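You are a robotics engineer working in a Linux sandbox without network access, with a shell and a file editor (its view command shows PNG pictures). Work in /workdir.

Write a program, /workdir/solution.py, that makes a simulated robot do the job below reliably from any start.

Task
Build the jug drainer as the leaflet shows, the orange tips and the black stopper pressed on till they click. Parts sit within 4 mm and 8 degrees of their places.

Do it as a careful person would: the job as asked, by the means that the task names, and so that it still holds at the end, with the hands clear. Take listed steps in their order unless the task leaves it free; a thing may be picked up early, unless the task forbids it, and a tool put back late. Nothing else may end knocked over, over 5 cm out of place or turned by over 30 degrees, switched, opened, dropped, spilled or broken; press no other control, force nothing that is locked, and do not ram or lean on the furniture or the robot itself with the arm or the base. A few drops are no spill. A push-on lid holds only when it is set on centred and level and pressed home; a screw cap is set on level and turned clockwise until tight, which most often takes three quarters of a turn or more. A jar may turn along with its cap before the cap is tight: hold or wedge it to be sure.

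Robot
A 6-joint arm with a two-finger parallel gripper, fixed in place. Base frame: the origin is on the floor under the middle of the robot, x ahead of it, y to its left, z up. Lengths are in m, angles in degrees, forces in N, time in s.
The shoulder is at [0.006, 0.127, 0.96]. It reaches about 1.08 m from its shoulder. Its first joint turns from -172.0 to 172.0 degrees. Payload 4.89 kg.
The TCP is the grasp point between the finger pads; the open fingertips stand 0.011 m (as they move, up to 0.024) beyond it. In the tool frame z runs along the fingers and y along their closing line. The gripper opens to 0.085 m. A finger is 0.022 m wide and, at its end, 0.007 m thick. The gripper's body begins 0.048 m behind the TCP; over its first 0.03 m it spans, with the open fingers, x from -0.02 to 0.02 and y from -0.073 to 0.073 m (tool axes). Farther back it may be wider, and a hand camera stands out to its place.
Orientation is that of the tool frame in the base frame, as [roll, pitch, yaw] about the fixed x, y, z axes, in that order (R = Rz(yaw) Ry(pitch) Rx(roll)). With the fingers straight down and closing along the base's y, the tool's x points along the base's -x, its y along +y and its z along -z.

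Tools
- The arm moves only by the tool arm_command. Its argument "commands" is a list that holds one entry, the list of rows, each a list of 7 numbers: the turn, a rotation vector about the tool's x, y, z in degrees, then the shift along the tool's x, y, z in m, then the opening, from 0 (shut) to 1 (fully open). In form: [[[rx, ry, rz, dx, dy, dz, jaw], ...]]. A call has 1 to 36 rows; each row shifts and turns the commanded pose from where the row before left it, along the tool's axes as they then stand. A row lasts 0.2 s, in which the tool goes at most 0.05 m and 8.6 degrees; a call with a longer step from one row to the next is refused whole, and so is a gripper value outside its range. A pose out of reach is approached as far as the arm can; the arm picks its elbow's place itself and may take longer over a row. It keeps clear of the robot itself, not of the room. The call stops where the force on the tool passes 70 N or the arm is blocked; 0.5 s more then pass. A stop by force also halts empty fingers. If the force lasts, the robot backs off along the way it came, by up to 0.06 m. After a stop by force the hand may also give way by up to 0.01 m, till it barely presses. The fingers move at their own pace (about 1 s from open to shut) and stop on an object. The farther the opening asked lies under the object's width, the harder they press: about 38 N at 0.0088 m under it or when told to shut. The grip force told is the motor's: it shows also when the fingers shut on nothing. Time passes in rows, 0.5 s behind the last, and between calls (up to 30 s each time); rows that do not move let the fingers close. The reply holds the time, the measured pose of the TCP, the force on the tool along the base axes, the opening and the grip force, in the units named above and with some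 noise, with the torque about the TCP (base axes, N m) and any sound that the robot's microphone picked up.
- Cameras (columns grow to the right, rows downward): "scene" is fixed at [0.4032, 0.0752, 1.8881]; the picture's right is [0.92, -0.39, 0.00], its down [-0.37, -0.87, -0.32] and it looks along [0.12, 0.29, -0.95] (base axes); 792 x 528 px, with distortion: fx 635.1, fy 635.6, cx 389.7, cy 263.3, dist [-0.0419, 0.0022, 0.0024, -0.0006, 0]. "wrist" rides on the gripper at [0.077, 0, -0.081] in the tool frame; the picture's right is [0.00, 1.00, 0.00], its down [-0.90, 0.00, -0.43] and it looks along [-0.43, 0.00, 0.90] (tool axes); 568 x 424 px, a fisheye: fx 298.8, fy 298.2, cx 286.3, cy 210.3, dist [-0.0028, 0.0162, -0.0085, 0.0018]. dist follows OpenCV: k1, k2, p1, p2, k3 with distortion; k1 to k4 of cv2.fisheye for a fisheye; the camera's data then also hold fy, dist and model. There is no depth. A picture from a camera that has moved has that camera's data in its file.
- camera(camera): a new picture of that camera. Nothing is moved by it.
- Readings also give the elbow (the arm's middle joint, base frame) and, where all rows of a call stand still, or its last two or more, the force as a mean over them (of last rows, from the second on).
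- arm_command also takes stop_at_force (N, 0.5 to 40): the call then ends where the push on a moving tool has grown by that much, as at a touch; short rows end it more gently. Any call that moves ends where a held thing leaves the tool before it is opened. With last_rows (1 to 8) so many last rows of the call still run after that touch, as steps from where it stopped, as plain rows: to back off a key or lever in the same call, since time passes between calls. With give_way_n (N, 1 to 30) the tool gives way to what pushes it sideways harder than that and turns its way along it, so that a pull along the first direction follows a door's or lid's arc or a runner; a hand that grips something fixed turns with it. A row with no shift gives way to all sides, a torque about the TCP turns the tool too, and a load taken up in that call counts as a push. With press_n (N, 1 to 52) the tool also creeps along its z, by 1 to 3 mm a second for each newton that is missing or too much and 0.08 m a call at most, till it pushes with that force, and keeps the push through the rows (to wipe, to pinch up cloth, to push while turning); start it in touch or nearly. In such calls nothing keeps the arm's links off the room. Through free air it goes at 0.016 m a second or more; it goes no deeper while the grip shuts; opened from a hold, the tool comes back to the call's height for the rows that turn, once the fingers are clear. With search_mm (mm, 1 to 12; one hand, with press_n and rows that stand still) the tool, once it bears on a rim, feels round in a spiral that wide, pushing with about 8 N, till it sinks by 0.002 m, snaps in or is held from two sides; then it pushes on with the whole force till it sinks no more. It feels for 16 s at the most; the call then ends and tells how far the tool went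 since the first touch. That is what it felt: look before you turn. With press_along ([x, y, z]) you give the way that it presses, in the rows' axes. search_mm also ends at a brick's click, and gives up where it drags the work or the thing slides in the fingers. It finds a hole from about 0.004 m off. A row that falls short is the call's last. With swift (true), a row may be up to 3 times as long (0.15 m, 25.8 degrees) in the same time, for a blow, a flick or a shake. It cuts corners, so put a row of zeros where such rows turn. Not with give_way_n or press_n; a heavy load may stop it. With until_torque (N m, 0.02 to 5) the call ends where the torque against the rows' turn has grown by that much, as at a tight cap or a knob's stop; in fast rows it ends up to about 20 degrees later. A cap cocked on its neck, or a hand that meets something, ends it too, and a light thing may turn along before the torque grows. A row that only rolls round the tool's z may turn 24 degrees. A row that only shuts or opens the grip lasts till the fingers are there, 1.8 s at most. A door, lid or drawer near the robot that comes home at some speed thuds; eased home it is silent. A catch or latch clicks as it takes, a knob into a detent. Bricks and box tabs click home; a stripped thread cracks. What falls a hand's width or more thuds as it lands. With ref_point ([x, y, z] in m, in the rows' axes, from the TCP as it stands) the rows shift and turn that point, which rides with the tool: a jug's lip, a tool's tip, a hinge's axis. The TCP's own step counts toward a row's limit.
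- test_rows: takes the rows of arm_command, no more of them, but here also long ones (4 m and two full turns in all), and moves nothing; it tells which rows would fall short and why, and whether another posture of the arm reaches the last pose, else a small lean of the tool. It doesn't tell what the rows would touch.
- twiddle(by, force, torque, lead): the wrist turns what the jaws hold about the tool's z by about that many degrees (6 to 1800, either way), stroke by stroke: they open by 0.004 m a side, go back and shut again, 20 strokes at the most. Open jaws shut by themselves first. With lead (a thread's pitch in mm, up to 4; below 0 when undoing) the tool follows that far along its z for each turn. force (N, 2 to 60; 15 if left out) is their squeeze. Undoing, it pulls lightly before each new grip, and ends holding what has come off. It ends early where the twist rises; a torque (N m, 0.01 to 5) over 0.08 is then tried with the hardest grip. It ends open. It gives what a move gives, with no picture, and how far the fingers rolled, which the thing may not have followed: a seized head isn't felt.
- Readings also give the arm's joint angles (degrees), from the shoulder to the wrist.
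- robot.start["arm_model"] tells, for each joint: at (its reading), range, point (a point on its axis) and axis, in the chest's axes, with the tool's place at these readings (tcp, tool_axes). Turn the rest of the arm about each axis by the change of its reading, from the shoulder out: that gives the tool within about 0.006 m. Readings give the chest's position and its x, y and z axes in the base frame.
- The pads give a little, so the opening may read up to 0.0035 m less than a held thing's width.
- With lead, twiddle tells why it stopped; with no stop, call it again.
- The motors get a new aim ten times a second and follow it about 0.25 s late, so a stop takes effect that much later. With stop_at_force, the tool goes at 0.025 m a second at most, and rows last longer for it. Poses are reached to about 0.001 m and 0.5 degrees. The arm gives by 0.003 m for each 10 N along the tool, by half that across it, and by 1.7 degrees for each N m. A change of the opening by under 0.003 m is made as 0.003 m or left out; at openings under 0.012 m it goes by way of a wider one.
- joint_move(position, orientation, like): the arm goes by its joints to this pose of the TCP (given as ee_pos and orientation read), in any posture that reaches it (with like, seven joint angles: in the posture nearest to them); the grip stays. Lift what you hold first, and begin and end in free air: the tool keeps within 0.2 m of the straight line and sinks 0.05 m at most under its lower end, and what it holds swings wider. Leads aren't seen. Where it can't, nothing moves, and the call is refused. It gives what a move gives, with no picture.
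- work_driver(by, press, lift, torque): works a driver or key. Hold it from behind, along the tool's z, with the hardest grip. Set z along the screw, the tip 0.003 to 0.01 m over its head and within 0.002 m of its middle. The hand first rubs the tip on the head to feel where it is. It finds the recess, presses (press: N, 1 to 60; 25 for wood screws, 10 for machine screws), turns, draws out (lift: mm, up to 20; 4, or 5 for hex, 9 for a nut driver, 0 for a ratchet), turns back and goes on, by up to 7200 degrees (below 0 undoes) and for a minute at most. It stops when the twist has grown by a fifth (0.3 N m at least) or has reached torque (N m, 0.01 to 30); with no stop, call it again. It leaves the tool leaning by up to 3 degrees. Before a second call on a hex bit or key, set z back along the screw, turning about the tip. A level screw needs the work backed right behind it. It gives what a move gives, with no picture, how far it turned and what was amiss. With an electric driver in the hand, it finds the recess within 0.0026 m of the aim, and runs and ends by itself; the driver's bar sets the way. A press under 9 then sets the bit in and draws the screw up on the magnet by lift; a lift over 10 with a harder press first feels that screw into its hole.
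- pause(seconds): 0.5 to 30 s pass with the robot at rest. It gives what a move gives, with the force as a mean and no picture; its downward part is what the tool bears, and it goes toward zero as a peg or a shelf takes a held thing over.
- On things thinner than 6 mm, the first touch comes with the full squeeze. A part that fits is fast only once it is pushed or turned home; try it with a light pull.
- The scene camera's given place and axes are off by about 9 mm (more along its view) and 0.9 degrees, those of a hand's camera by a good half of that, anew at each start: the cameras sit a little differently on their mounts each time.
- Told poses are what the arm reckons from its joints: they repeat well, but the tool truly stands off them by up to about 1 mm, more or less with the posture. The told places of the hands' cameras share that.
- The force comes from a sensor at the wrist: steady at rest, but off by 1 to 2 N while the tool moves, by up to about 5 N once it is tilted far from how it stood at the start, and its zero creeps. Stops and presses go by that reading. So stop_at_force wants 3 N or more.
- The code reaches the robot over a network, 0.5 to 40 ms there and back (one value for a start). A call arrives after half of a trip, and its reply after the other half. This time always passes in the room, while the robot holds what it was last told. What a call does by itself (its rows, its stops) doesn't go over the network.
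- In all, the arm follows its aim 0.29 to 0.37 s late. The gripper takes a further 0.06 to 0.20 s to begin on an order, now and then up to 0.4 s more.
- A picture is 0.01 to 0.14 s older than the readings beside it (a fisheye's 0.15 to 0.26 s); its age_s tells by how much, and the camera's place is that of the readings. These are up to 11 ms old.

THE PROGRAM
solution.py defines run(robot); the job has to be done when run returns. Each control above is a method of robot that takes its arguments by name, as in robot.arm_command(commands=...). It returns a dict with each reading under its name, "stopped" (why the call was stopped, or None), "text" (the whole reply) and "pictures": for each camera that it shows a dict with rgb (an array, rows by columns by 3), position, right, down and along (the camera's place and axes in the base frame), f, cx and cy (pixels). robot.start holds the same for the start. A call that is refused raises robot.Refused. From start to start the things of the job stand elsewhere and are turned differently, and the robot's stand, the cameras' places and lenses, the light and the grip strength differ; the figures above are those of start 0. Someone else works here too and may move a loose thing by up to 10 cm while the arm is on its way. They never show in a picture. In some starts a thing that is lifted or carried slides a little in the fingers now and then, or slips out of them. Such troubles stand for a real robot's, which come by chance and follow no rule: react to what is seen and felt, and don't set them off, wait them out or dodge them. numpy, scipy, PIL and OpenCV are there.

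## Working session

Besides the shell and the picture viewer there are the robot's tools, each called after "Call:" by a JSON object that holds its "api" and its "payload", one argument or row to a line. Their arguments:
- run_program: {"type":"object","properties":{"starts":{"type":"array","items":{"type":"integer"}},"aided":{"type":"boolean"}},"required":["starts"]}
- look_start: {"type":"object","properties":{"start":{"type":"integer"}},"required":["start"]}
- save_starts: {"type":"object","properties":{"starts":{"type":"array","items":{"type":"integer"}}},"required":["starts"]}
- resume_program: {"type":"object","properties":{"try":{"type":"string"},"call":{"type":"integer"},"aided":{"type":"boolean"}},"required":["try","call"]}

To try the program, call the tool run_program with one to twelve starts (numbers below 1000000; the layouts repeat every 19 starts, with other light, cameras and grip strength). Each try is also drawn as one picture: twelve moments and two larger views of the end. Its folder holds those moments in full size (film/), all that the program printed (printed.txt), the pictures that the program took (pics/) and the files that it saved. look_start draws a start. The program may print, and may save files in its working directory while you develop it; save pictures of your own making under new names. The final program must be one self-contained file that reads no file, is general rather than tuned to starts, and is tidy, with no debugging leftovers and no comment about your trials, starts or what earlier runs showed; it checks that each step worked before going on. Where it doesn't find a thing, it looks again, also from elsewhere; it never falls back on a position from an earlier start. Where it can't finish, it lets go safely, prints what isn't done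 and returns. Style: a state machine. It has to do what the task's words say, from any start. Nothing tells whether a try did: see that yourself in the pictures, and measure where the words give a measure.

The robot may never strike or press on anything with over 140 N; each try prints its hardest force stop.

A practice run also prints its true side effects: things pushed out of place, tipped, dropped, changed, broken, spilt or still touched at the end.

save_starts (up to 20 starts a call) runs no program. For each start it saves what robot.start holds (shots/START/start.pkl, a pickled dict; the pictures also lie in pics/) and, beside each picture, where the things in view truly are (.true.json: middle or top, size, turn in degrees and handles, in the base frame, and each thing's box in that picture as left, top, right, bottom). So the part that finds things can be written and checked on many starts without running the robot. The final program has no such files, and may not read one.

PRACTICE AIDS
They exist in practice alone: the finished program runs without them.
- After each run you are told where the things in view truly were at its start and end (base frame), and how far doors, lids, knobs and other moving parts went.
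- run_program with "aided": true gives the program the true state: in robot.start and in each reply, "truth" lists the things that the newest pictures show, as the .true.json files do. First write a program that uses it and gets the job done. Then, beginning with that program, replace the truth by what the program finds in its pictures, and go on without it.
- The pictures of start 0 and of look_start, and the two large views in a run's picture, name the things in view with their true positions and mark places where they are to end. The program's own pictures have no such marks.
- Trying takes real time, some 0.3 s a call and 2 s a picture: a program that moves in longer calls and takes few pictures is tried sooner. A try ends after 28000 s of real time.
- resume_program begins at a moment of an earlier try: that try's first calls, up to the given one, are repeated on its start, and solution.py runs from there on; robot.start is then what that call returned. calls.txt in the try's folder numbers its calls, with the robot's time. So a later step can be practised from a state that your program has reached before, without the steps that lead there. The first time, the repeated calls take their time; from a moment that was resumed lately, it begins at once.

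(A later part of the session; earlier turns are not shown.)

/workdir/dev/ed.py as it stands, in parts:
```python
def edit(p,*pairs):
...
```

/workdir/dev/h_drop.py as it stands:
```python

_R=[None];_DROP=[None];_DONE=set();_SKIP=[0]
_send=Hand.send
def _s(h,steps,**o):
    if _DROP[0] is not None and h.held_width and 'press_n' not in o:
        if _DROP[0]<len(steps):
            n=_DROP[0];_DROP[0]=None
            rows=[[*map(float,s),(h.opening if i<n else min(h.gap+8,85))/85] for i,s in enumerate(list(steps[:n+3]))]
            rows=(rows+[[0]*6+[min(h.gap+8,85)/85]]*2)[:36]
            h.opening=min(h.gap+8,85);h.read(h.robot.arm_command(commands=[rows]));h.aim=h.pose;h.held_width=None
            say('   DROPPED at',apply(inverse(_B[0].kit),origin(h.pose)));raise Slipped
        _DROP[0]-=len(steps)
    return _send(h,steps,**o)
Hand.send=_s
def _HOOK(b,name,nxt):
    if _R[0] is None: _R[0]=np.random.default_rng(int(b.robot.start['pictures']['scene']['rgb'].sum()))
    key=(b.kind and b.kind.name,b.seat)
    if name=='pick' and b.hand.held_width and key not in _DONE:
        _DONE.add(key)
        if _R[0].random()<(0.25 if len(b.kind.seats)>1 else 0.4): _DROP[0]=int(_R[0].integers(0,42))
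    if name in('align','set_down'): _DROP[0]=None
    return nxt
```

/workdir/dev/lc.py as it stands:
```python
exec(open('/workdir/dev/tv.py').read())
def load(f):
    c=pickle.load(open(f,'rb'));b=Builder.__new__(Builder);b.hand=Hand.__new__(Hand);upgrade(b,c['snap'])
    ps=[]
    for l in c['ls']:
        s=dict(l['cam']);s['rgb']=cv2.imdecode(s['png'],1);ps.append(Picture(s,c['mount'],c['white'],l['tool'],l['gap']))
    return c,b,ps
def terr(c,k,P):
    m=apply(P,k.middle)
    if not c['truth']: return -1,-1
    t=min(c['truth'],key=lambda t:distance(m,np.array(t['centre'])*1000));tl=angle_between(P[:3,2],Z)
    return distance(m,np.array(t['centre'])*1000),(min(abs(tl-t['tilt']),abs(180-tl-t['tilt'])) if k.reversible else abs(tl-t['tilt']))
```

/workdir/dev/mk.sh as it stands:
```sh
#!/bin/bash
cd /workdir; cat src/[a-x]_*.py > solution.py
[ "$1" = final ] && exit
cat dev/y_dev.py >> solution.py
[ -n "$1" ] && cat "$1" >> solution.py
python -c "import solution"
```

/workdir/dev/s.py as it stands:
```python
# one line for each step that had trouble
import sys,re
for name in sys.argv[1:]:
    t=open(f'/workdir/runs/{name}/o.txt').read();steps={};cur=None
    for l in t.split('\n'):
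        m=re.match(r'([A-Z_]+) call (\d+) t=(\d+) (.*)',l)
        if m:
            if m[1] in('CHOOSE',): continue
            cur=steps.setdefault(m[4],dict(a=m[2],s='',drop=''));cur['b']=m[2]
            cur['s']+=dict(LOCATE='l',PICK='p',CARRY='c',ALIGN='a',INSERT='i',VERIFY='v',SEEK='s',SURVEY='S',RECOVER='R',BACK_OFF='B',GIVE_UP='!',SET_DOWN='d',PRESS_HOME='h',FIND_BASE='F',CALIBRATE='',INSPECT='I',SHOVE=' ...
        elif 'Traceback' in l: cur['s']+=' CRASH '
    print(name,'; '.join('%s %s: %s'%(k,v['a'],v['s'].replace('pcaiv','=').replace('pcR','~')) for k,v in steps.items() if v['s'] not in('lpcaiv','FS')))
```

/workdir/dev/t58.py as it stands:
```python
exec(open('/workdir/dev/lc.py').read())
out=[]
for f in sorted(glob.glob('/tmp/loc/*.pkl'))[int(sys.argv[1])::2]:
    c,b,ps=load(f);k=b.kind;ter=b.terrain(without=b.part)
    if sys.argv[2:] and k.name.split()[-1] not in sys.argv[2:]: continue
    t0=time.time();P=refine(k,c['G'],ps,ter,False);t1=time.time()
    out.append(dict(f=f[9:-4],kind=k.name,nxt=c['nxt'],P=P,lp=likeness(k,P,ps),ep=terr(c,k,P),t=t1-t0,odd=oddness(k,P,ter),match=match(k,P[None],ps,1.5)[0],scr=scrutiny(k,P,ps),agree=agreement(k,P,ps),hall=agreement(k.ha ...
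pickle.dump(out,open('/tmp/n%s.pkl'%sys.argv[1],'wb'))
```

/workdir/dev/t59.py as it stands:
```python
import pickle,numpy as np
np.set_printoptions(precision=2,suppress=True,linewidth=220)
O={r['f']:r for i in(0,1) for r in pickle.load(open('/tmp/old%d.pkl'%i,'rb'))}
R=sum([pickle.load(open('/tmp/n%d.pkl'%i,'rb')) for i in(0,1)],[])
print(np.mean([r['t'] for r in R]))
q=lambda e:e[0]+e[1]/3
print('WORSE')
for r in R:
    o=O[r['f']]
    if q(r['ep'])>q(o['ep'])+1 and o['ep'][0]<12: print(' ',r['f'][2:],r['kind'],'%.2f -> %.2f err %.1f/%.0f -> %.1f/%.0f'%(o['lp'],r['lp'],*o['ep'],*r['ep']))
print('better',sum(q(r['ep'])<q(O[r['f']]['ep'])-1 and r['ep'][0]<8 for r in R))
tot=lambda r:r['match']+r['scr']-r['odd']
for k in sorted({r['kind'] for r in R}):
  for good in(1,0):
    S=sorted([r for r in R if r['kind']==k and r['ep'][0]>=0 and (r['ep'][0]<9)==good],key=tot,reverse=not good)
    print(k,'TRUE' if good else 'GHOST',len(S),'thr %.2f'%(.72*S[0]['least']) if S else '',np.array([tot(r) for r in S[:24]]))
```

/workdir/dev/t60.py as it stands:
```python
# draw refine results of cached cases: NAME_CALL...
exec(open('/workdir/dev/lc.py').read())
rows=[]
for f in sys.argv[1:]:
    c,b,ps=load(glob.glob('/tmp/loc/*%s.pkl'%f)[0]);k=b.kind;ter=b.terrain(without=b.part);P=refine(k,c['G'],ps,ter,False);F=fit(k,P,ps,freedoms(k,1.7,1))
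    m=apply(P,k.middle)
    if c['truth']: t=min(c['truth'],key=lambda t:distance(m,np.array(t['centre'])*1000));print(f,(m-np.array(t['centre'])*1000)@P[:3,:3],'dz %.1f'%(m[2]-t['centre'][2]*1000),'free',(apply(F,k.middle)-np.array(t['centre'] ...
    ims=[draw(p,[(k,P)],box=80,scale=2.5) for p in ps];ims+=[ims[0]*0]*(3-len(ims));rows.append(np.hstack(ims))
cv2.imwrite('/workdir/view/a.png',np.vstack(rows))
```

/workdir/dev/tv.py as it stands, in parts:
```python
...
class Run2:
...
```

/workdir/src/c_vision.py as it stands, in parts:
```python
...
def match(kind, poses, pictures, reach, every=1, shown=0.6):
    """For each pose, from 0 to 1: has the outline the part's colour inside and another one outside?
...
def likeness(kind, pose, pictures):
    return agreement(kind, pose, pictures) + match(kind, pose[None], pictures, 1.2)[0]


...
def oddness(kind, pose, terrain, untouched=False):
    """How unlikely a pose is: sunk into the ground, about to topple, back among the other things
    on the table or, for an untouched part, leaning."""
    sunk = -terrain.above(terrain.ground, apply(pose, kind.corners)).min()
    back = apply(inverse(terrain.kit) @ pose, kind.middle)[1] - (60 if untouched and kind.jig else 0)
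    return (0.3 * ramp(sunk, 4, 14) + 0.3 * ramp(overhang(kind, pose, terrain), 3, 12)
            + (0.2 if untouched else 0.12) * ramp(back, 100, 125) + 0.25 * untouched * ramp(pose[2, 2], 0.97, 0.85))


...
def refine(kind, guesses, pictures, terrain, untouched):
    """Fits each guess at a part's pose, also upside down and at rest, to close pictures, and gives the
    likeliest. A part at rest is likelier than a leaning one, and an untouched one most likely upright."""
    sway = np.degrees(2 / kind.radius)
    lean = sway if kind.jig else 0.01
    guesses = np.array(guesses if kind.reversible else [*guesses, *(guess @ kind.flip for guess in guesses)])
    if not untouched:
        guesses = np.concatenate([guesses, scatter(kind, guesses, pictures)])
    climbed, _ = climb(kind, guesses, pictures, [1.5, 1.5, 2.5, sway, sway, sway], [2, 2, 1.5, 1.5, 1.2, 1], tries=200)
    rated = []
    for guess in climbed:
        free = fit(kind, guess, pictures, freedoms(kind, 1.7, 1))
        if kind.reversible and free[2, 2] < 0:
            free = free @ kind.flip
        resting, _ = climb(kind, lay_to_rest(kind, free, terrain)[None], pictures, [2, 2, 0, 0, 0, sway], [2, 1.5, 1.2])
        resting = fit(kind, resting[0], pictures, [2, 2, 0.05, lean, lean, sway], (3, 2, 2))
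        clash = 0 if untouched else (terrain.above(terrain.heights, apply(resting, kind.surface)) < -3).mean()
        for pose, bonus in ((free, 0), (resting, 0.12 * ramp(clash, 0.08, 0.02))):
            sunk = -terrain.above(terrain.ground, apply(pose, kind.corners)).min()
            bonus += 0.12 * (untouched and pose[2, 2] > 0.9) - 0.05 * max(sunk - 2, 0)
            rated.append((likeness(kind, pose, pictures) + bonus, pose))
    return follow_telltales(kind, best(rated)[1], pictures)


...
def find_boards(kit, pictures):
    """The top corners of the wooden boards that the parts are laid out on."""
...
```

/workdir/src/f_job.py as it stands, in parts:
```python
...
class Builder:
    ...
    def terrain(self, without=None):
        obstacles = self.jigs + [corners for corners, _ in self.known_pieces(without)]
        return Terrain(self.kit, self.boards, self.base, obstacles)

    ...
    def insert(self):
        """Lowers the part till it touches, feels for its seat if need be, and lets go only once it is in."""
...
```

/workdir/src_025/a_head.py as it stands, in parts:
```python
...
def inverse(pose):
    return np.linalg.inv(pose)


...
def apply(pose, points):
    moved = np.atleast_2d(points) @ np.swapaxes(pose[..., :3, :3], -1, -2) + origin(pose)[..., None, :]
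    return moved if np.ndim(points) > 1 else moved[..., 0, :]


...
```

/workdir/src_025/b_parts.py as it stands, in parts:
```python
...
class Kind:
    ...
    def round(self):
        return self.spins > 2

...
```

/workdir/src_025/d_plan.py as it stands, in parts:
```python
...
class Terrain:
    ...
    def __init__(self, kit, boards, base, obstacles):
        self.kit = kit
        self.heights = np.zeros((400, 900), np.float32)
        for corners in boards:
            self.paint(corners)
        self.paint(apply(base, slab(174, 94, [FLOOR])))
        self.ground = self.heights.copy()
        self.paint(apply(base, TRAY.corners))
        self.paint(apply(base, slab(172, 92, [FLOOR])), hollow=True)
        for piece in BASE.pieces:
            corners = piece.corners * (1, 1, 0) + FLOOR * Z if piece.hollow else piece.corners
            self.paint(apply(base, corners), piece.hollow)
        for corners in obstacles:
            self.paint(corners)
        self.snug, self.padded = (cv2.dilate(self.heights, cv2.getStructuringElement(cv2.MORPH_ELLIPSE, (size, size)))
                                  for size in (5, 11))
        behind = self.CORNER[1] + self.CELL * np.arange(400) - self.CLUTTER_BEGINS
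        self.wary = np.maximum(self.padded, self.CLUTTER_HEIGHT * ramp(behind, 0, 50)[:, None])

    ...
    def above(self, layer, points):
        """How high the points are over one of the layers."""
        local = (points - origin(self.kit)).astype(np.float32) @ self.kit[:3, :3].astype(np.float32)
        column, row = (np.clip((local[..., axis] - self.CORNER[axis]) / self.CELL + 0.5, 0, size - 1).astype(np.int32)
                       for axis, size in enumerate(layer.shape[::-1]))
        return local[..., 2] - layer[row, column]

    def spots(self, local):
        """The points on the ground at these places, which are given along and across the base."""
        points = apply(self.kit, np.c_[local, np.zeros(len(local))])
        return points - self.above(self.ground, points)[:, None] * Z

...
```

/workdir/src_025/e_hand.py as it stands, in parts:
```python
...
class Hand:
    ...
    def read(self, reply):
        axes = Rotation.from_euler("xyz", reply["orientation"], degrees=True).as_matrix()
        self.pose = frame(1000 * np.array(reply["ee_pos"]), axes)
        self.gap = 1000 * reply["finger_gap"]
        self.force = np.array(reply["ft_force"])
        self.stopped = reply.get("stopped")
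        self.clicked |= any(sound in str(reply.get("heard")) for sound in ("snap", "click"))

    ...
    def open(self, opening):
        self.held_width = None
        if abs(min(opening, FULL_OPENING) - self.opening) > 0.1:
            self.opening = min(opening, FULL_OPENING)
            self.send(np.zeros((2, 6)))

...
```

```bash
cd /workdir; export OMP_NUM_THREADS=1 OPENBLAS_NUM_THREADS=1; cat > /tmp/q.py <<'E'
exec(open('/workdir/dev/lc.py').read())
c,b,ps=load('/tmp/loc/017_start43_348.pkl')
for q in b.boards: print(apply(inverse(b.kit),q).round().tolist())
r=Run2('017_start43')
for q in find_boards(b.kit,r.first): print('new',apply(inverse(b.kit),q).round().tolist())
E
python /tmp/q.py; python dev/t60.py 7_start43_348 7_start42_378
```

```text
[[205.0, -96.0, 9.0], [460.0, -147.0, 9.0], [498.0, 45.0, 9.0], [244.0, 96.0, 9.0]]
[[-481.0, 61.0, 9.0], [-464.0, -135.0, 9.0], [-207.0, -113.0, 9.0], [-223.0, 84.0, 9.0]]
new [[206.0, -96.0, 9.0], [460.0, -147.0, 9.0], [498.0, 45.0, 9.0], [244.0, 95.0, 9.0]]
new [[-482.0, 61.0, 9.0], [-465.0, -135.0, 9.0], [-207.0, -114.0, 9.0], [-223.0, 83.0, 9.0]]
7_start43_348 [ 1.69  0.11 11.49] dz 0.5 free [ 1.32  0.42 11.52] 0.85 0.84 [0.012, 0.06, 0.091]
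7_start42_378 [-6.02  0.65 -4.58] dz 5.9 free [-4.01  1.48 -3.3 ] 0.96 0.99 [0.012, 0.06, 0.091]
```

View /workdir/view/a.png

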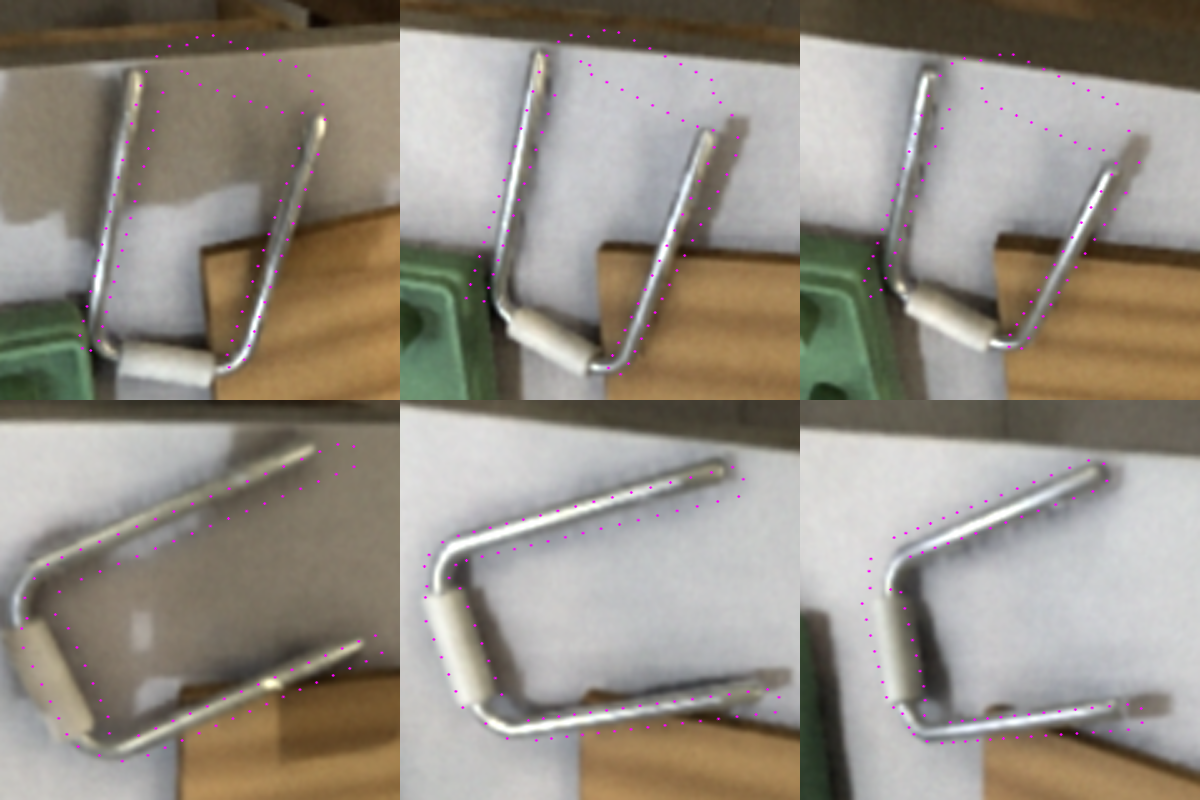

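```bash
cd /workdir; export OMP_NUM_THREADS=1 OPENBLAS_NUM_THREADS=1; cat > /tmp/e.py <<'E'
import sys;sys.path.insert(0,'/workdir/dev')
from ed import edit
edit('src/c_vision.py',
('''    sunk = -terrain.above(terrain.ground, apply(pose, kind.corners)).min()
    back =''','''    sunk = terrain.depth(apply(pose, kind.corners))
    back ='''),
('''            sunk = -terrain.above(terrain.ground, apply(pose, kind.corners)).min()
            bonus += 0.12 * (untouched and pose[2, 2] > 0.9) - 0.05 * max(sunk - 2, 0)
''','''            sunk = terrain.depth(apply(pose, kind.corners))
            bonus += 0.12 * (untouched and pose[2, 2] > 0.9) - 0.05 * max(sunk - 2, 0)
'''))
edit('src/d_plan.py',
('''        self.ground = self.heights.copy()
''','''        self.ground, self.firm = self.heights.copy(), cv2.erode(self.heights, np.ones((7, 7)))
'''),
('''    def spots(self, local):''','''    def depth(self, points):
        """How deep the lowest of the points lies in the ground, whose edges are given some leeway."""
        return -self.above(self.firm, points).min()

    def spots(self, local):'''))
E
python /tmp/e.py; python dev/t60.py 7_start43_348 7_start42_378 7_start43_332 7_start42_393 7_start42_363
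```

```text
7_start43_348 [-0.14  1.26 -0.44] dz 0.5 free [-0.26  1.28 -0.5 ] 1.14 1.14 [0.012, 0.06, 0.091]
7_start42_378 [-6.02  0.65 -4.58] dz 5.9 free [-4.01  1.48 -3.3 ] 0.96 0.99 [0.012, 0.06, 0.091]
7_start43_332 [ 0.28  1.75 -1.67] dz -0.0 free [-0.09  1.67 -2.07] 1.19 1.19 [0.012, 0.06, 0.091]
7_start42_393 [ 0.05 -2.09 -0.49] dz -0.0 free [-0.07 -2.12 -0.48] 1.14 1.13 [0.012, 0.06, 0.091]
7_start42_363 [-1.02 -2.45 -0.43] dz 0.7 free [-1.04 -2.44 -0.42] 1.17 1.16 [0.012, 0.06, 0.091]
```

```bash
cd /workdir; export OMP_NUM_THREADS=1 OPENBLAS_NUM_THREADS=1; sed -i 's/rated.append((likeness(kind, pose, pictures) + bonus, pose))\n    return follow/X/' src/c_vision.py; cat > /tmp/e.py <<'E'
import sys;sys.path.insert(0,'/workdir/dev')
from ed import edit
edit('src/c_vision.py',
('''            rated.append((likeness(kind, pose, pictures) + bonus, pose))
    return follow''','''            rated.append((likeness(kind, pose, pictures) + bonus - oddness(kind, pose, terrain), pose))
    return follow'''))
E
python /tmp/e.py; python dev/t60.py 7_start42_378;  time (python dev/t58.py 0 hoop post divider disc & python dev/t58.py 1 hoop post divider disc; wait); python dev/t59.py; python - <<'E'
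import pickle,numpy as np
R=sum([pickle.load(open('/tmp/n%d.pkl'%i,'rb')) for i in(0,1)],[])
print([(r['f'][2:],round(r['ep'][0]),round(r['ep'][1])) for r in R if 4.9<r['ep'][0]<20])
print([(r['f'][2:],round(r['lp'],2)) for r in R if '25_start78' in r['f']])
E
```

```text
7_start42_378 [-6.02  0.65 -4.58] dz 5.9 free [-4.01  1.48 -3.3 ] 0.96 0.99 [0.012, 0.06, 0.091]
2.5964871382621264
WORSE
  7_start41_807 divider 0.63 -> 0.83 err 8.4/10 -> 10.0/14
  7_start43_723 drain disc 1.38 -> 1.49 err 0.4/0 -> 2.2/5
  0_start51_546 hoop 1.37 -> 1.27 err 1.2/0 -> 1.9/1
  0_start52_596 drain disc 1.40 -> 1.35 err 1.7/1 -> 3.4/3
  7_start43_752 drain disc 1.39 -> 1.46 err 0.4/0 -> 1.7/2
  0_start51_523 hoop 1.08 -> 1.29 err 1.7/2 -> 2.9/2
better 25
divider TRUE 25 thr 0.27 [0.47 0.55 0.73 0.74 0.84 0.88 0.88 0.92 0.92 0.93 0.93 0.94 0.95 0.97 0.98 0.98 0.99 1.   1.01 1.01 1.02 1.04 1.08 1.08]
divider GHOST 7 thr 0.27 [0.42 0.3  0.3  0.29 0.27 0.27 0.14]
drain disc TRUE 11 thr 0.32 [0.87 1.2  1.23 1.4  1.41 1.42 1.42 1.45 1.47 1.52 1.53]
drain disc GHOST 18 thr 0.32 [ 0.35  0.31  0.29  0.29  0.29  0.28  0.27  0.27  0.26  0.25  0.21  0.16  0.16  0.14  0.12  0.1   0.05 -0.07]
hoop TRUE 59 thr 0.43 [0.24 0.55 0.56 0.59 0.6  0.61 0.61 0.61 0.62 0.64 0.64 0.64 0.64 0.65 0.65 0.66 0.67 0.68 0.69 0.7  0.72 0.74 0.75 0.76]
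hoop GHOST 96 thr 0.43 [0.8  0.75 0.6  0.6  0.58 0.57 0.57 0.56 0.55 0.54 0.54 0.53 0.52 0.5  0.5  0.5  0.49 0.47 0.47 0.47 0.46 0.46 0.45 0.44]
post TRUE 33 thr 0.37 [0.51 0.61 0.67 0.67 0.67 0.68 0.71 0.72 0.72 0.73 0.73 0.73 0.75 0.75 0.76 0.8  0.8  0.82 0.84 0.86 0.88 0.9  0.9  0.91]
post GHOST 0  []
[('7_start41_807', 10, 14), ('7_start42_378', 8, 0), ('0_start50_525', 5, 1), ('0_start50_636', 14, 21), ('0_start50_681', 5, 3), ('0_start50_766', 20, 27), ('0_start53_445', 10, 46), ('3_start62_628', 14, 16)]
[('5_start78_433', np.float64(1.29)), ('5_start78_486', np.float64(1.3)), ('5_start78_525', np.float64(1.31)), ('5_start78_411', np.float64(1.19)), ('5_start78_458', np.float64(1.27)), ('5_start78_511', np.float64(1.27))]
real	6m6.167s
user	11m44.591s
sys	0m3.154s
```

```bash
cd /workdir; cat > /tmp/e.py <<'E'
import sys;sys.path.insert(0,'/workdir/dev')
from ed import edit
edit('src/c_vision.py',
('''bonus - oddness(kind, pose, terrain), pose))
    return follow''','''bonus, pose))
    return follow'''))
E
python /tmp/e.py; ls runs | sed 's/_.*//' | sort | uniq -c | tr '\n' ' '; echo; python - <<'E'
import glob,re
for f in sorted(glob.glob('/workdir/runs/0[12]*/o.txt')):
    t=open(f).read()
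    if 'DROPPED' in t or f.split('/')[3]<'014': continue
    L=t.split('\n');out=[]
    for i,l in enumerate(L):
        if 'EXC Slipped' in l:
            st=[x for x in L[:i] if re.match('[A-Z_]+ call',x)][-1].split();pk=[x for x in L[:i] if 'plan cost' in x][-1];pc=[x for x in L[:i] if x.startswith('PICK')][-1].split()
            out.append('%s %s %s w%s'%(st[0][:5],' '.join(st[4:]),st[3],pk.split()[6]))
    print(f.split('/')[3],out)
E
```

```text
      1 002       1 003       1 004       1 005       1 006       1 007       4 008      12 009       2 010       1 011       4 012       4 013       6 014       8 015      12 016       7 017       1 018       1 019       7 020       3 021       7 022       7 023       7 024       7 025 
014_start1 ['CARRY drain disc 0 t=761 w11']
014_start11 []
014_start2 ['CARRY post 1 t=143 w16', 'CARRY collar 0 t=352 w52', 'CARRY hoop 2 t=751 w58']
014_start4 []
014_start7 ['CARRY drain disc 0 t=752 w11']
014_start8 []
016_start28 []
016_start30 []
016_start35 []
016_start38 []
020_start47 []
020_start48 []
022_start54 []
022_start55 ['CARRY stopper 0 t=778 w24']
022_start56 []
022_start57 []
022_start58 []
022_start59 []
022_start60 []
024_start74 []
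025_start75 ['CARRY hoop 0 t=731 w58']
025_start76 ['CARRY collar 0 t=262 w52', 'CARRY collar 2 t=416 w52', 'CARRY collar 2 t=454 w52', 'PICK orange tip 2 t=634 w24']
025_start77 ['CARRY collar 0 t=264 w52']
025_start78 ['CARRY collar 1 t=304 w52', 'CARRY hoop 2 t=704 w58']
025_start79 []
025_start80 ['CARRY post 1 t=164 w16']
025_start81 ['CARRY post 2 t=216 w16', 'CARRY collar 0 t=326 w52']
```

```bash
cd /workdir; for r in 025_start76 025_start77 025_start78 025_start81 014_start2; do grep -B5 'EXC Slipped' runs/$r/o.txt | grep -A6 'PICK.*collar' | cut -c1-170; done; grep -n "arm_command" runs/025_start77/calls.txt | sed -n '95,112p' | cut -c1-220
```

```text
PICK call 129 t=248 collar 0
   plan cost 0.8 final True w 52 lean 0->0 gap 51.8 [-0.   0.  22.9]
CARRY call 136 t=262 collar 0
   > 137 {} {'stopped': 'stopped in row 9: the held thing left the tool; the commanded pose is now the measured one', 'heard': 'thud'} [0.5, -0.1, -0.6] z 923.5
   EXC Slipped err [240.7 744.5 923.5] self.carry_to(shift((self.kind.entry - self.kind.let_go + 20) * Z) @ s
--
   [-425.8    4.2   14. ] tilt 0  seat None
PICK call 219 t=403 collar 2
   plan cost 0.8 final True w 52 lean 0->0 gap 50.9 [-0.  -0.  22.8]
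CARRY call 226 t=416 collar 2
   > 228 {} {'stopped': 'stopped in row 5: the held thing left the tool; the commanded pose is now the measured one'} [0.5, 0.6, -0.6] z 805.9
   EXC Slipped err [178.4 809.  805.9] self.carry_to(shift((self.kind.entry - self.kind.let_go + 20) * Z) @ s
--
   [-408.6    6.2   14. ] tilt 0  seat None
PICK call 243 t=441 collar 2
   plan cost 0.8 final True w 52 lean 0->0 gap 51.8 [-0.   0.  22.9]
CARRY call 250 t=454 collar 2
   > 252 {} {'stopped': 'stopped in row 9: the held thing left the tool; the commanded pose is now the measured one'} [0.6, -0.5, -0.3] z 843.0
   EXC Slipped err [240.6 760.6 843. ] self.carry_to(shift((self.kind.entry - self.kind.let_go + 20) * Z) @ s
--
PICK call 358 t=634 orange tip 2
PICK call 131 t=250 collar 0
   plan cost 0.8 final True w 52 lean 0->0 gap 51.2 [ 0.  -0.  22.4]
CARRY call 138 t=264 collar 0
   > 140 {} {'stopped': 'stopped in row 19: the held thing left the tool; the commanded pose is now the measured one', 'heard': 'thud'} [-0.1, 0.2, 0.0] z 924.8
   EXC Slipped err [558.2 341.7 924.8] self.carry_to(shift((self.kind.entry - self.kind.let_go + 20) * Z) @ s
PICK call 158 t=291 collar 1
   plan cost 1.2 final True w 52 lean 0->0 gap 51.7 [-0.   0.  23.5]
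CARRY call 165 t=304 collar 1
   > 166 {} {'stopped': 'stopped in row 6: the held thing left the tool; the commanded pose is now the measured one', 'heard': 'thud'} [0.6, -0.9, 0.8] z 853.9
   EXC Slipped err [237.7 767.3 853.9] self.carry_to(shift((self.kind.entry - self.kind.let_go + 20) * Z) @ s
--
   [356.2 -61.9  54.5] tilt 0  seat None
PICK call 181 t=341 collar 0
   plan cost 0.8 final True w 52 lean 0->0 gap 51.5 [ 0.   0.  22.5]
CARRY call 188 t=352 collar 0
   > 189 {} {'stopped': 'stopped in row 6: the held thing left the tool; the commanded pose is now the measured one'} [0.7, -0.4, 0.1] z 853.1
   EXC Slipped err [300.7 707.6 853.1] self.carry_to(shift((self.kind.entry - self.kind.let_go + 20) * Z) @ s
--
PICK call 418 t=737 hoop 2
139:139 266.6 s arm_command
140:140 270.9 s arm_command
141:141 273.0 s arm_command
143:143 277.2 s arm_command
144:144 278.3 s arm_command
145:145 280.4 s arm_command
146:146 281.9 s arm_command
148:148 283.9 s arm_command
150:150 285.5 s arm_command
152:152 290.3 s arm_command
153:153 292.0 s arm_command
155:155 293.4 s arm_command
156:156 296.3 s arm_command
157:157 298.4 s arm_command
159:159 302.5 s arm_command
160:160 304.8 s arm_command
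161:161 306.5 s arm_command
163:163 308.3 s arm_command
```

```bash
cd /workdir; cp -r src src_026; dev/mk.sh dev/h_drop.py; python -c "import solution"
```

```text
(no output)
```

Call:
{"api": "run_program", "payload": {
  "starts": [82,83,84,85,86,87,88],
  "aided": true
}}

```text
start 82: the program ran to its end; ended at 1259 s after 676 calls; force stops 0; side effects: none; picture: runs/026_start82/film.png
truly, at the start (base frame, m): jug drainer base middle [0.418, 0.493, 0.732], turned -44.0 degrees; jug post middle [0.138, 0.86, 0.794], turned -135.0 degrees; splash collar middle [0.089, 0.81, 0.724], turned -135.0 degrees; lid hoop middle [0.629, 0.191, 0.764], turned 135.0 degrees; jug post middle [0.2, 0.8, 0.794], turned -135.0 degrees; splash collar middle [0.15, 0.75, 0.724], turned -135.0 degrees; lid hoop middle [0.587, 0.233, 0.764], turned 135.0 degrees; jug post middle [0.261, 0.74, 0.794], turned -135.0 degrees; splash collar middle [0.212, 0.69, 0.724], turned -135.0 degrees; lid hoop middle [0.544, 0.276, 0.764], turned 135.0 degrees; drain disc middle [0.687, 0.116, 0.732], turned -168.0 degrees; spoon holder middle [0.628, 0.342, 0.754], turned 45.0 degrees; holder divider middle [0.692, 0.278, 0.764], turned 135.0 degrees; post tip middle [0.037, 0.757, 0.73], turned -135.0 degrees; post tip middle [0.099, 0.697, 0.73], turned -135.0 degrees; post tip middle [0.16, 0.637, 0.73], turned -135.0 degrees
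truly, at the end (base frame, m): jug drainer base middle [0.42, 0.494, 0.732], turned -44.0 degrees; jug post middle [0.365, 0.608, 0.805], turned -151.0 degrees; splash collar middle [0.366, 0.607, 0.759], turned -136.0 degrees; lid hoop middle [0.324, 0.511, 0.775], turned 136.0 degrees; jug post middle [0.451, 0.526, 0.805], turned 151.0 degrees; splash collar middle [0.45, 0.527, 0.759], turned -148.0 degrees; lid hoop middle [0.297, 0.537, 0.775], turned 136.0 degrees; jug post middle [0.536, 0.445, 0.805], turned -134.0 degrees; splash collar middle [0.536, 0.444, 0.759], turned -151.0 degrees; lid hoop middle [0.27, 0.562, 0.775], turned 137.0 degrees; drain disc middle [0.374, 0.464, 0.743], turned -178.0 degrees; spoon holder middle [0.437, 0.403, 0.765], turned 136.0 degrees; holder divider middle [0.437, 0.402, 0.779], turned 137.0 degrees; post tip middle [0.365, 0.608, 0.881], turned -152.0 degrees; post tip middle [0.451, 0.526, 0.881], turned -145.0 degrees; post tip middle [0.536, 0.445, 0.881], turned -141.0 degrees
The jug drainer is built.

start 83: the program ran to its end; ended at 1087 s after 587 calls; force stops 0; side effects: none; picture: runs/026_start83/film.png
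truly, at the start (base frame, m): jug drainer base middle [0.397, 0.456, 0.732], turned -45.0 degrees; jug post middle [0.125, 0.803, 0.794], turned -132.0 degrees; splash collar middle [0.078, 0.751, 0.724], turned -132.0 degrees; lid hoop middle [0.594, 0.156, 0.764], turned 135.0 degrees; jug post middle [0.189, 0.745, 0.794], turned -132.0 degrees; splash collar middle [0.142, 0.693, 0.724], turned -132.0 degrees; lid hoop middle [0.552, 0.198, 0.764], turned 135.0 degrees; jug post middle [0.253, 0.688, 0.794], turned -132.0 degrees; splash collar middle [0.206, 0.636, 0.724], turned -132.0 degrees; lid hoop middle [0.509, 0.241, 0.764], turned 135.0 degrees; drain disc middle [0.751, 0.06, 0.723], turned 88.0 degrees; spoon holder middle [0.592, 0.307, 0.754], turned 45.0 degrees; holder divider middle [0.657, 0.243, 0.764], turned 135.0 degrees; post tip middle [0.029, 0.696, 0.73], turned -132.0 degrees; post tip middle [0.093, 0.638, 0.73], turned -132.0 degrees; post tip middle [0.157, 0.581, 0.73], turned -132.0 degrees
truly, at the end (base frame, m): jug drainer base middle [0.397, 0.456, 0.732], turned -45.0 degrees; jug post middle [0.345, 0.571, 0.805], turned -146.0 degrees; splash collar middle [0.345, 0.572, 0.759], turned -120.0 degrees; lid hoop middle [0.301, 0.474, 0.775], turned 135.0 degrees; jug post middle [0.429, 0.487, 0.805], turned -145.0 degrees; splash collar middle [0.429, 0.488, 0.759], turned -145.0 degrees; lid hoop middle [0.275, 0.5, 0.775], turned 135.0 degrees; jug post middle [0.512, 0.404, 0.805], turned -132.0 degrees; splash collar middle [0.513, 0.403, 0.759], turned -130.0 degrees; lid hoop middle [0.249, 0.526, 0.775], turned 135.0 degrees; drain disc middle [0.351, 0.426, 0.743], turned 67.0 degrees; spoon holder middle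 [0.412, 0.364, 0.765], turned 135.0 degrees; holder divider middle [0.412, 0.364, 0.779], turned 135.0 degrees; post tip middle [0.345, 0.571, 0.881], turned -141.0 degrees; post tip middle [0.429, 0.487, 0.881], turned -150.0 degrees; post tip middle [0.512, 0.404, 0.881], turned -135.0 degrees
The jug drainer is built.

start 84: the program ran to its end; ended at 1980 s after 1005 calls; force stops 0; side effects: none; picture: runs/026_start84/film.png
truly, at the start (base frame, m): jug drainer base middle [0.465, 0.526, 0.732], turned -45.0 degrees; jug post middle [0.193, 0.873, 0.794], turned -143.0 degrees; splash collar middle [0.137, 0.832, 0.724], turned -143.0 degrees; lid hoop middle [0.665, 0.226, 0.764], turned 135.0 degrees; jug post middle [0.245, 0.804, 0.794], turned -143.0 degrees; splash collar middle [0.188, 0.762, 0.724], turned -143.0 degrees; lid hoop middle [0.622, 0.269, 0.764], turned 135.0 degrees; jug post middle [0.296, 0.735, 0.794], turned -143.0 degrees; splash collar middle [0.24, 0.693, 0.724], turned -143.0 degrees; lid hoop middle [0.58, 0.311, 0.764], turned 135.0 degrees; drain disc middle [0.823, 0.154, 0.723], turned 55.0 degrees; spoon holder middle [0.663, 0.378, 0.754], turned 45.0 degrees; holder divider middle [0.727, 0.314, 0.764], turned 135.0 degrees; post tip middle [0.078, 0.787, 0.73], turned -143.0 degrees; post tip middle [0.129, 0.718, 0.73], turned -143.0 degrees; post tip middle [0.18, 0.649, 0.73], turned -143.0 degrees
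truly, at the end (base frame, m): jug drainer base middle [0.465, 0.526, 0.732], turned -45.0 degrees; jug post middle [0.412, 0.641, 0.805], turned -147.0 degrees; splash collar middle [0.412, 0.641, 0.759], turned -148.0 degrees; lid hoop middle [0.369, 0.545, 0.775], turned 135.0 degrees; jug post middle [0.496, 0.558, 0.805], turned -145.0 degrees; splash collar middle [0.496, 0.558, 0.759], turned -146.0 degrees; lid hoop middle [0.342, 0.571, 0.775], turned 135.0 degrees; jug post middle [0.581, 0.476, 0.805], turned 105.0 degrees; splash collar middle [0.581, 0.476, 0.759], turned -154.0 degrees; lid hoop middle [0.316, 0.597, 0.775], turned 136.0 degrees; drain disc middle [0.418, 0.497, 0.743], turned 51.0 degrees; spoon holder middle [0.48, 0.435, 0.765], turned 135.0 degrees; holder divider middle [0.528, 0.501, 0.732], turned 131.0 degrees; post tip middle [0.412, 0.641, 0.881], turned -155.0 degrees; post tip middle [0.496, 0.558, 0.881], turned -158.0 degrees; post tip middle [0.581, 0.476, 0.881], turned -152.0 degrees
Not done: divider 1

start 85: the program ran to its end; ended at 1172 s after 666 calls; force stops 0; side effects: none; picture: runs/026_start85/film.png
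truly, at the start (base frame, m): jug drainer base middle [0.502, 0.573, 0.732], turned -45.0 degrees; jug post middle [0.215, 0.912, 0.794], turned -137.0 degrees; splash collar middle [0.164, 0.864, 0.724], turned -137.0 degrees; lid hoop middle [0.692, 0.253, 0.764], turned 138.0 degrees; jug post middle [0.274, 0.85, 0.794], turned -137.0 degrees; splash collar middle [0.223, 0.802, 0.724], turned -137.0 degrees; lid hoop middle [0.647, 0.293, 0.764], turned 138.0 degrees; jug post middle [0.333, 0.787, 0.794], turned -137.0 degrees; splash collar middle [0.282, 0.739, 0.724], turned -137.0 degrees; lid hoop middle [0.603, 0.333, 0.764], turned 138.0 degrees; drain disc middle [0.937, 0.192, 0.723], turned -165.0 degrees; spoon holder middle [0.683, 0.404, 0.754], turned 48.0 degrees; holder divider middle [0.75, 0.343, 0.764], turned 138.0 degrees; post tip middle [0.11, 0.814, 0.73], turned -137.0 degrees; post tip middle [0.169, 0.751, 0.73], turned -137.0 degrees; post tip middle [0.228, 0.688, 0.73], turned -137.0 degrees
truly, at the end (base frame, m): jug drainer base middle [0.502, 0.573, 0.732], turned -45.0 degrees; jug post middle [0.45, 0.688, 0.805], turned -148.0 degrees; splash collar middle [0.45, 0.688, 0.759], turned -136.0 degrees; lid hoop middle [0.692, 0.253, 0.764], turned 138.0 degrees; jug post middle [0.534, 0.605, 0.805], turned -140.0 degrees; splash collar middle [0.535, 0.604, 0.759], turned -134.0 degrees; lid hoop middle [0.647, 0.293, 0.764], turned 138.0 degrees; jug post middle [0.617, 0.521, 0.805], turned -139.0 degrees; splash collar middle [0.618, 0.521, 0.759], turned -151.0 degrees; lid hoop middle [0.603, 0.333, 0.764], turned 138.0 degrees; drain disc middle [0.937, 0.192, 0.723], turned -165.0 degrees; spoon holder middle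 [0.683, 0.404, 0.754], turned 48.0 degrees; holder divider middle [0.75, 0.343, 0.764], turned 138.0 degrees; post tip middle [0.534, 0.605, 0.881], turned -151.0 degrees; post tip middle [0.511, 0.587, 0.741], turned -155.0 degrees; post tip middle [0.617, 0.521, 0.881], turned -148.0 degrees
Not done: orange tip 3, hoop 1, hoop 2, hoop 3, stopper 1, drain disc 1, spoon holder 1, divider 1

start 86: the program ran to its end; ended at 2051 s after 1000 calls; force stops 0; side effects: none; picture: runs/026_start86/film.png
truly, at the start (base frame, m): jug drainer base middle [0.531, 0.38, 0.732], turned -43.0 degrees; jug post middle [0.262, 0.724, 0.794], turned -130.0 degrees; splash collar middle [0.217, 0.67, 0.724], turned -130.0 degrees; lid hoop middle [0.735, 0.085, 0.764], turned 135.0 degrees; jug post middle [0.328, 0.669, 0.794], turned -130.0 degrees; splash collar middle [0.283, 0.615, 0.724], turned -130.0 degrees; lid hoop middle [0.693, 0.127, 0.764], turned 135.0 degrees; jug post middle [0.394, 0.614, 0.794], turned -130.0 degrees; splash collar middle [0.349, 0.56, 0.724], turned -130.0 degrees; lid hoop middle [0.651, 0.17, 0.764], turned 135.0 degrees; drain disc middle [0.763, 0.046, 0.732], turned -37.0 degrees; spoon holder middle [0.734, 0.236, 0.754], turned 45.0 degrees; holder divider middle [0.798, 0.172, 0.764], turned 135.0 degrees; post tip middle [0.17, 0.614, 0.73], turned -130.0 degrees; post tip middle [0.236, 0.558, 0.73], turned -130.0 degrees; post tip middle [0.302, 0.503, 0.73], turned -130.0 degrees
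truly, at the end (base frame, m): jug drainer base middle [0.53, 0.379, 0.732], turned -43.0 degrees; jug post middle [0.475, 0.492, 0.805], turned -131.0 degrees; splash collar middle [0.476, 0.493, 0.759], turned -135.0 degrees; lid hoop middle [0.435, 0.396, 0.775], turned 137.0 degrees; jug post middle [0.561, 0.412, 0.805], turned -116.0 degrees; splash collar middle [0.561, 0.412, 0.759], turned -133.0 degrees; lid hoop middle [0.407, 0.421, 0.775], turned 137.0 degrees; jug post middle [0.647, 0.331, 0.805], turned -146.0 degrees; splash collar middle [0.647, 0.331, 0.759], turned -137.0 degrees; lid hoop middle [0.383, 0.444, 0.776], turned 137.0 degrees; drain disc middle [0.484, 0.348, 0.743], turned -33.0 degrees; spoon holder middle [0.549, 0.288, 0.765], turned 136.0 degrees; holder divider middle [0.988, -0.022, 0.712], turned 3.0 degrees; post tip middle [0.475, 0.492, 0.881], turned -141.0 degrees; post tip middle [0.561, 0.412, 0.881], turned -130.0 degrees; post tip middle [0.647, 0.331, 0.881], turned -136.0 degrees
Not done: divider 1

start 87: the program ran to its end; ended at 1450 s after 792 calls; force stops 0; side effects: none; picture: runs/026_start87/film.png
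truly, at the start (base frame, m): jug drainer base middle [0.432, 0.446, 0.732], turned -48.0 degrees; jug post middle [0.179, 0.797, 0.794], turned -140.0 degrees; splash collar middle [0.125, 0.752, 0.724], turned -140.0 degrees; lid hoop middle [0.647, 0.154, 0.764], turned 137.0 degrees; jug post middle [0.234, 0.731, 0.794], turned -140.0 degrees; splash collar middle [0.18, 0.686, 0.724], turned -140.0 degrees; lid hoop middle [0.603, 0.195, 0.764], turned 137.0 degrees; jug post middle [0.289, 0.665, 0.794], turned -140.0 degrees; splash collar middle [0.236, 0.62, 0.724], turned -140.0 degrees; lid hoop middle [0.56, 0.236, 0.764], turned 137.0 degrees; drain disc middle [0.834, 0.059, 0.723], turned 157.0 degrees; spoon holder middle [0.641, 0.305, 0.754], turned 47.0 degrees; holder divider middle [0.707, 0.243, 0.764], turned 137.0 degrees; post tip middle [0.068, 0.704, 0.73], turned -140.0 degrees; post tip middle [0.124, 0.638, 0.73], turned -140.0 degrees; post tip middle [0.179, 0.572, 0.73], turned -140.0 degrees
truly, at the end (base frame, m): jug drainer base middle [0.432, 0.446, 0.732], turned -48.0 degrees; jug post middle [0.385, 0.563, 0.805], turned -146.0 degrees; splash collar middle [0.385, 0.564, 0.759], turned -150.0 degrees; lid hoop middle [0.337, 0.469, 0.775], turned 132.0 degrees; jug post middle [0.465, 0.476, 0.805], turned -140.0 degrees; splash collar middle [0.465, 0.475, 0.759], turned 150.0 degrees; lid hoop middle [0.312, 0.497, 0.775], turned 132.0 degrees; jug post middle [0.544, 0.389, 0.805], turned -146.0 degrees; splash collar middle [0.544, 0.388, 0.759], turned -147.0 degrees; lid hoop middle [0.287, 0.524, 0.775], turned 132.0 degrees; drain disc middle [0.383, 0.418, 0.743], turned 121.0 degrees; spoon holder middle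 [0.443, 0.352, 0.765], turned 132.0 degrees; holder divider middle [0.442, 0.352, 0.779], turned 132.0 degrees; post tip middle [0.385, 0.563, 0.881], turned -145.0 degrees; post tip middle [0.465, 0.476, 0.881], turned -136.0 degrees; post tip middle [0.544, 0.389, 0.881], turned 173.0 degrees
The jug drainer is built.

start 88: the program ran to its end; ended at 1062 s after 587 calls; force stops 0; side effects: none; picture: runs/026_start88/film.png
truly, at the start (base frame, m): jug drainer base middle [0.569, 0.49, 0.732], turned -44.0 degrees; jug post middle [0.301, 0.838, 0.794], turned -136.0 degrees; splash collar middle [0.25, 0.79, 0.724], turned -136.0 degrees; lid hoop middle [0.771, 0.191, 0.764], turned 135.0 degrees; jug post middle [0.36, 0.776, 0.794], turned -136.0 degrees; splash collar middle [0.31, 0.728, 0.724], turned -136.0 degrees; lid hoop middle [0.728, 0.233, 0.764], turned 135.0 degrees; jug post middle [0.42, 0.714, 0.794], turned -136.0 degrees; splash collar middle [0.369, 0.666, 0.724], turned -136.0 degrees; lid hoop middle [0.686, 0.276, 0.764], turned 135.0 degrees; drain disc middle [0.942, 0.176, 0.727], turned 162.0 degrees; spoon holder middle [0.769, 0.342, 0.754], turned 45.0 degrees; holder divider middle [0.833, 0.278, 0.764], turned 135.0 degrees; post tip middle [0.197, 0.739, 0.73], turned -136.0 degrees; post tip middle [0.256, 0.677, 0.73], turned -136.0 degrees; post tip middle [0.315, 0.614, 0.73], turned -136.0 degrees
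truly, at the end (base frame, m): jug drainer base middle [0.569, 0.49, 0.732], turned -44.0 degrees; jug post middle [0.515, 0.604, 0.805], turned -142.0 degrees; splash collar middle [0.515, 0.604, 0.759], turned -146.0 degrees; lid hoop middle [0.475, 0.506, 0.776], turned 136.0 degrees; jug post middle [0.601, 0.522, 0.805], turned -139.0 degrees; splash collar middle [0.6, 0.522, 0.759], turned -134.0 degrees; lid hoop middle [0.446, 0.532, 0.775], turned 136.0 degrees; jug post middle [0.686, 0.441, 0.805], turned -136.0 degrees; splash collar middle [0.685, 0.44, 0.759], turned -136.0 degrees; lid hoop middle [0.42, 0.558, 0.775], turned 136.0 degrees; drain disc middle [0.523, 0.459, 0.743], turned -63.0 degrees; spoon holder middle [0.586, 0.399, 0.765], turned 136.0 degrees; holder divider middle [0.586, 0.398, 0.779], turned 136.0 degrees; post tip middle [0.515, 0.604, 0.881], turned -135.0 degrees; post tip middle [0.601, 0.522, 0.881], turned -146.0 degrees; post tip middle [0.686, 0.441, 0.881], turned -149.0 degrees
The jug drainer is built.
```

```bash
cd /workdir; python dev/s.py 026_start8{2,3,4,5,6,7,8}; grep -c DROPPED runs/026_*/o.txt
```

```text
026_start82 post 1 71: lpcaRslvI; collar 2 194: l~sl=I; hoop 0 346: lpcaRslvI; hoop 1 388: l~slpRslpIlpdl=I; spoon holder 0 599: lpcaRslvI; divider 0 641: l=I
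026_start83 collar 0 129: l~sl=I; collar 2 211: l~sl=I; orange tip 1 302: l~sl=I; divider 0 552: l=I
026_start84 post 0 44: l~slpcaiaivI; stopper 0 424: lpcaRslpdlpdl=I; divider 0 575: l~slpNIlpNIlpNIlpNIlpNIlpNIlpNIlpNIlpNslslslslslslslslslsls!
026_start85 collar 1 153: l~sl=I; orange tip 1 273: l~slpNIlpNslslslslslsSl=I; orange tip 2 459: slpNslslslsSlpNslslslslslslslslsls!
026_start86 post 1 71: l~sl=I; collar 0 155: lpl=I; collar 1 194: l~sl=I; stopper 0 446: l~sl=I; spoon holder 0 531: lpcaRslvI; divider 0 573: l~slpIlpdlpNIlpNIlpNIlpNIlpNIlpNIlpNIlpNIlpNIlpNIlpNIlpNIlpNIlpNIlpNIlpNIlpNIlpNIlpNI!
026_start87 collar 1 155: l~slpNIl=I; orange tip 0 274: l~slpdl=I; orange tip 1 362: l~sl=I; orange tip 2 426: lplsl=I; drain disc 0 585: l~sl=I; spoon holder 0 645: l~sl=I; divider 0 701: l~slpIlpcaiaivI
026_start88 orange tip 1 242: l~sl=I; stopper 0 415: l~slpdl=I; divider 0 548: lpcaiaivI
runs/026_start82/o.txt:5
runs/026_start83/o.txt:3
runs/026_start84/o.txt:3
runs/026_start85/o.txt:2
runs/026_start86/o.txt:5
runs/026_start87/o.txt:6
runs/026_start88/o.txt:2
```

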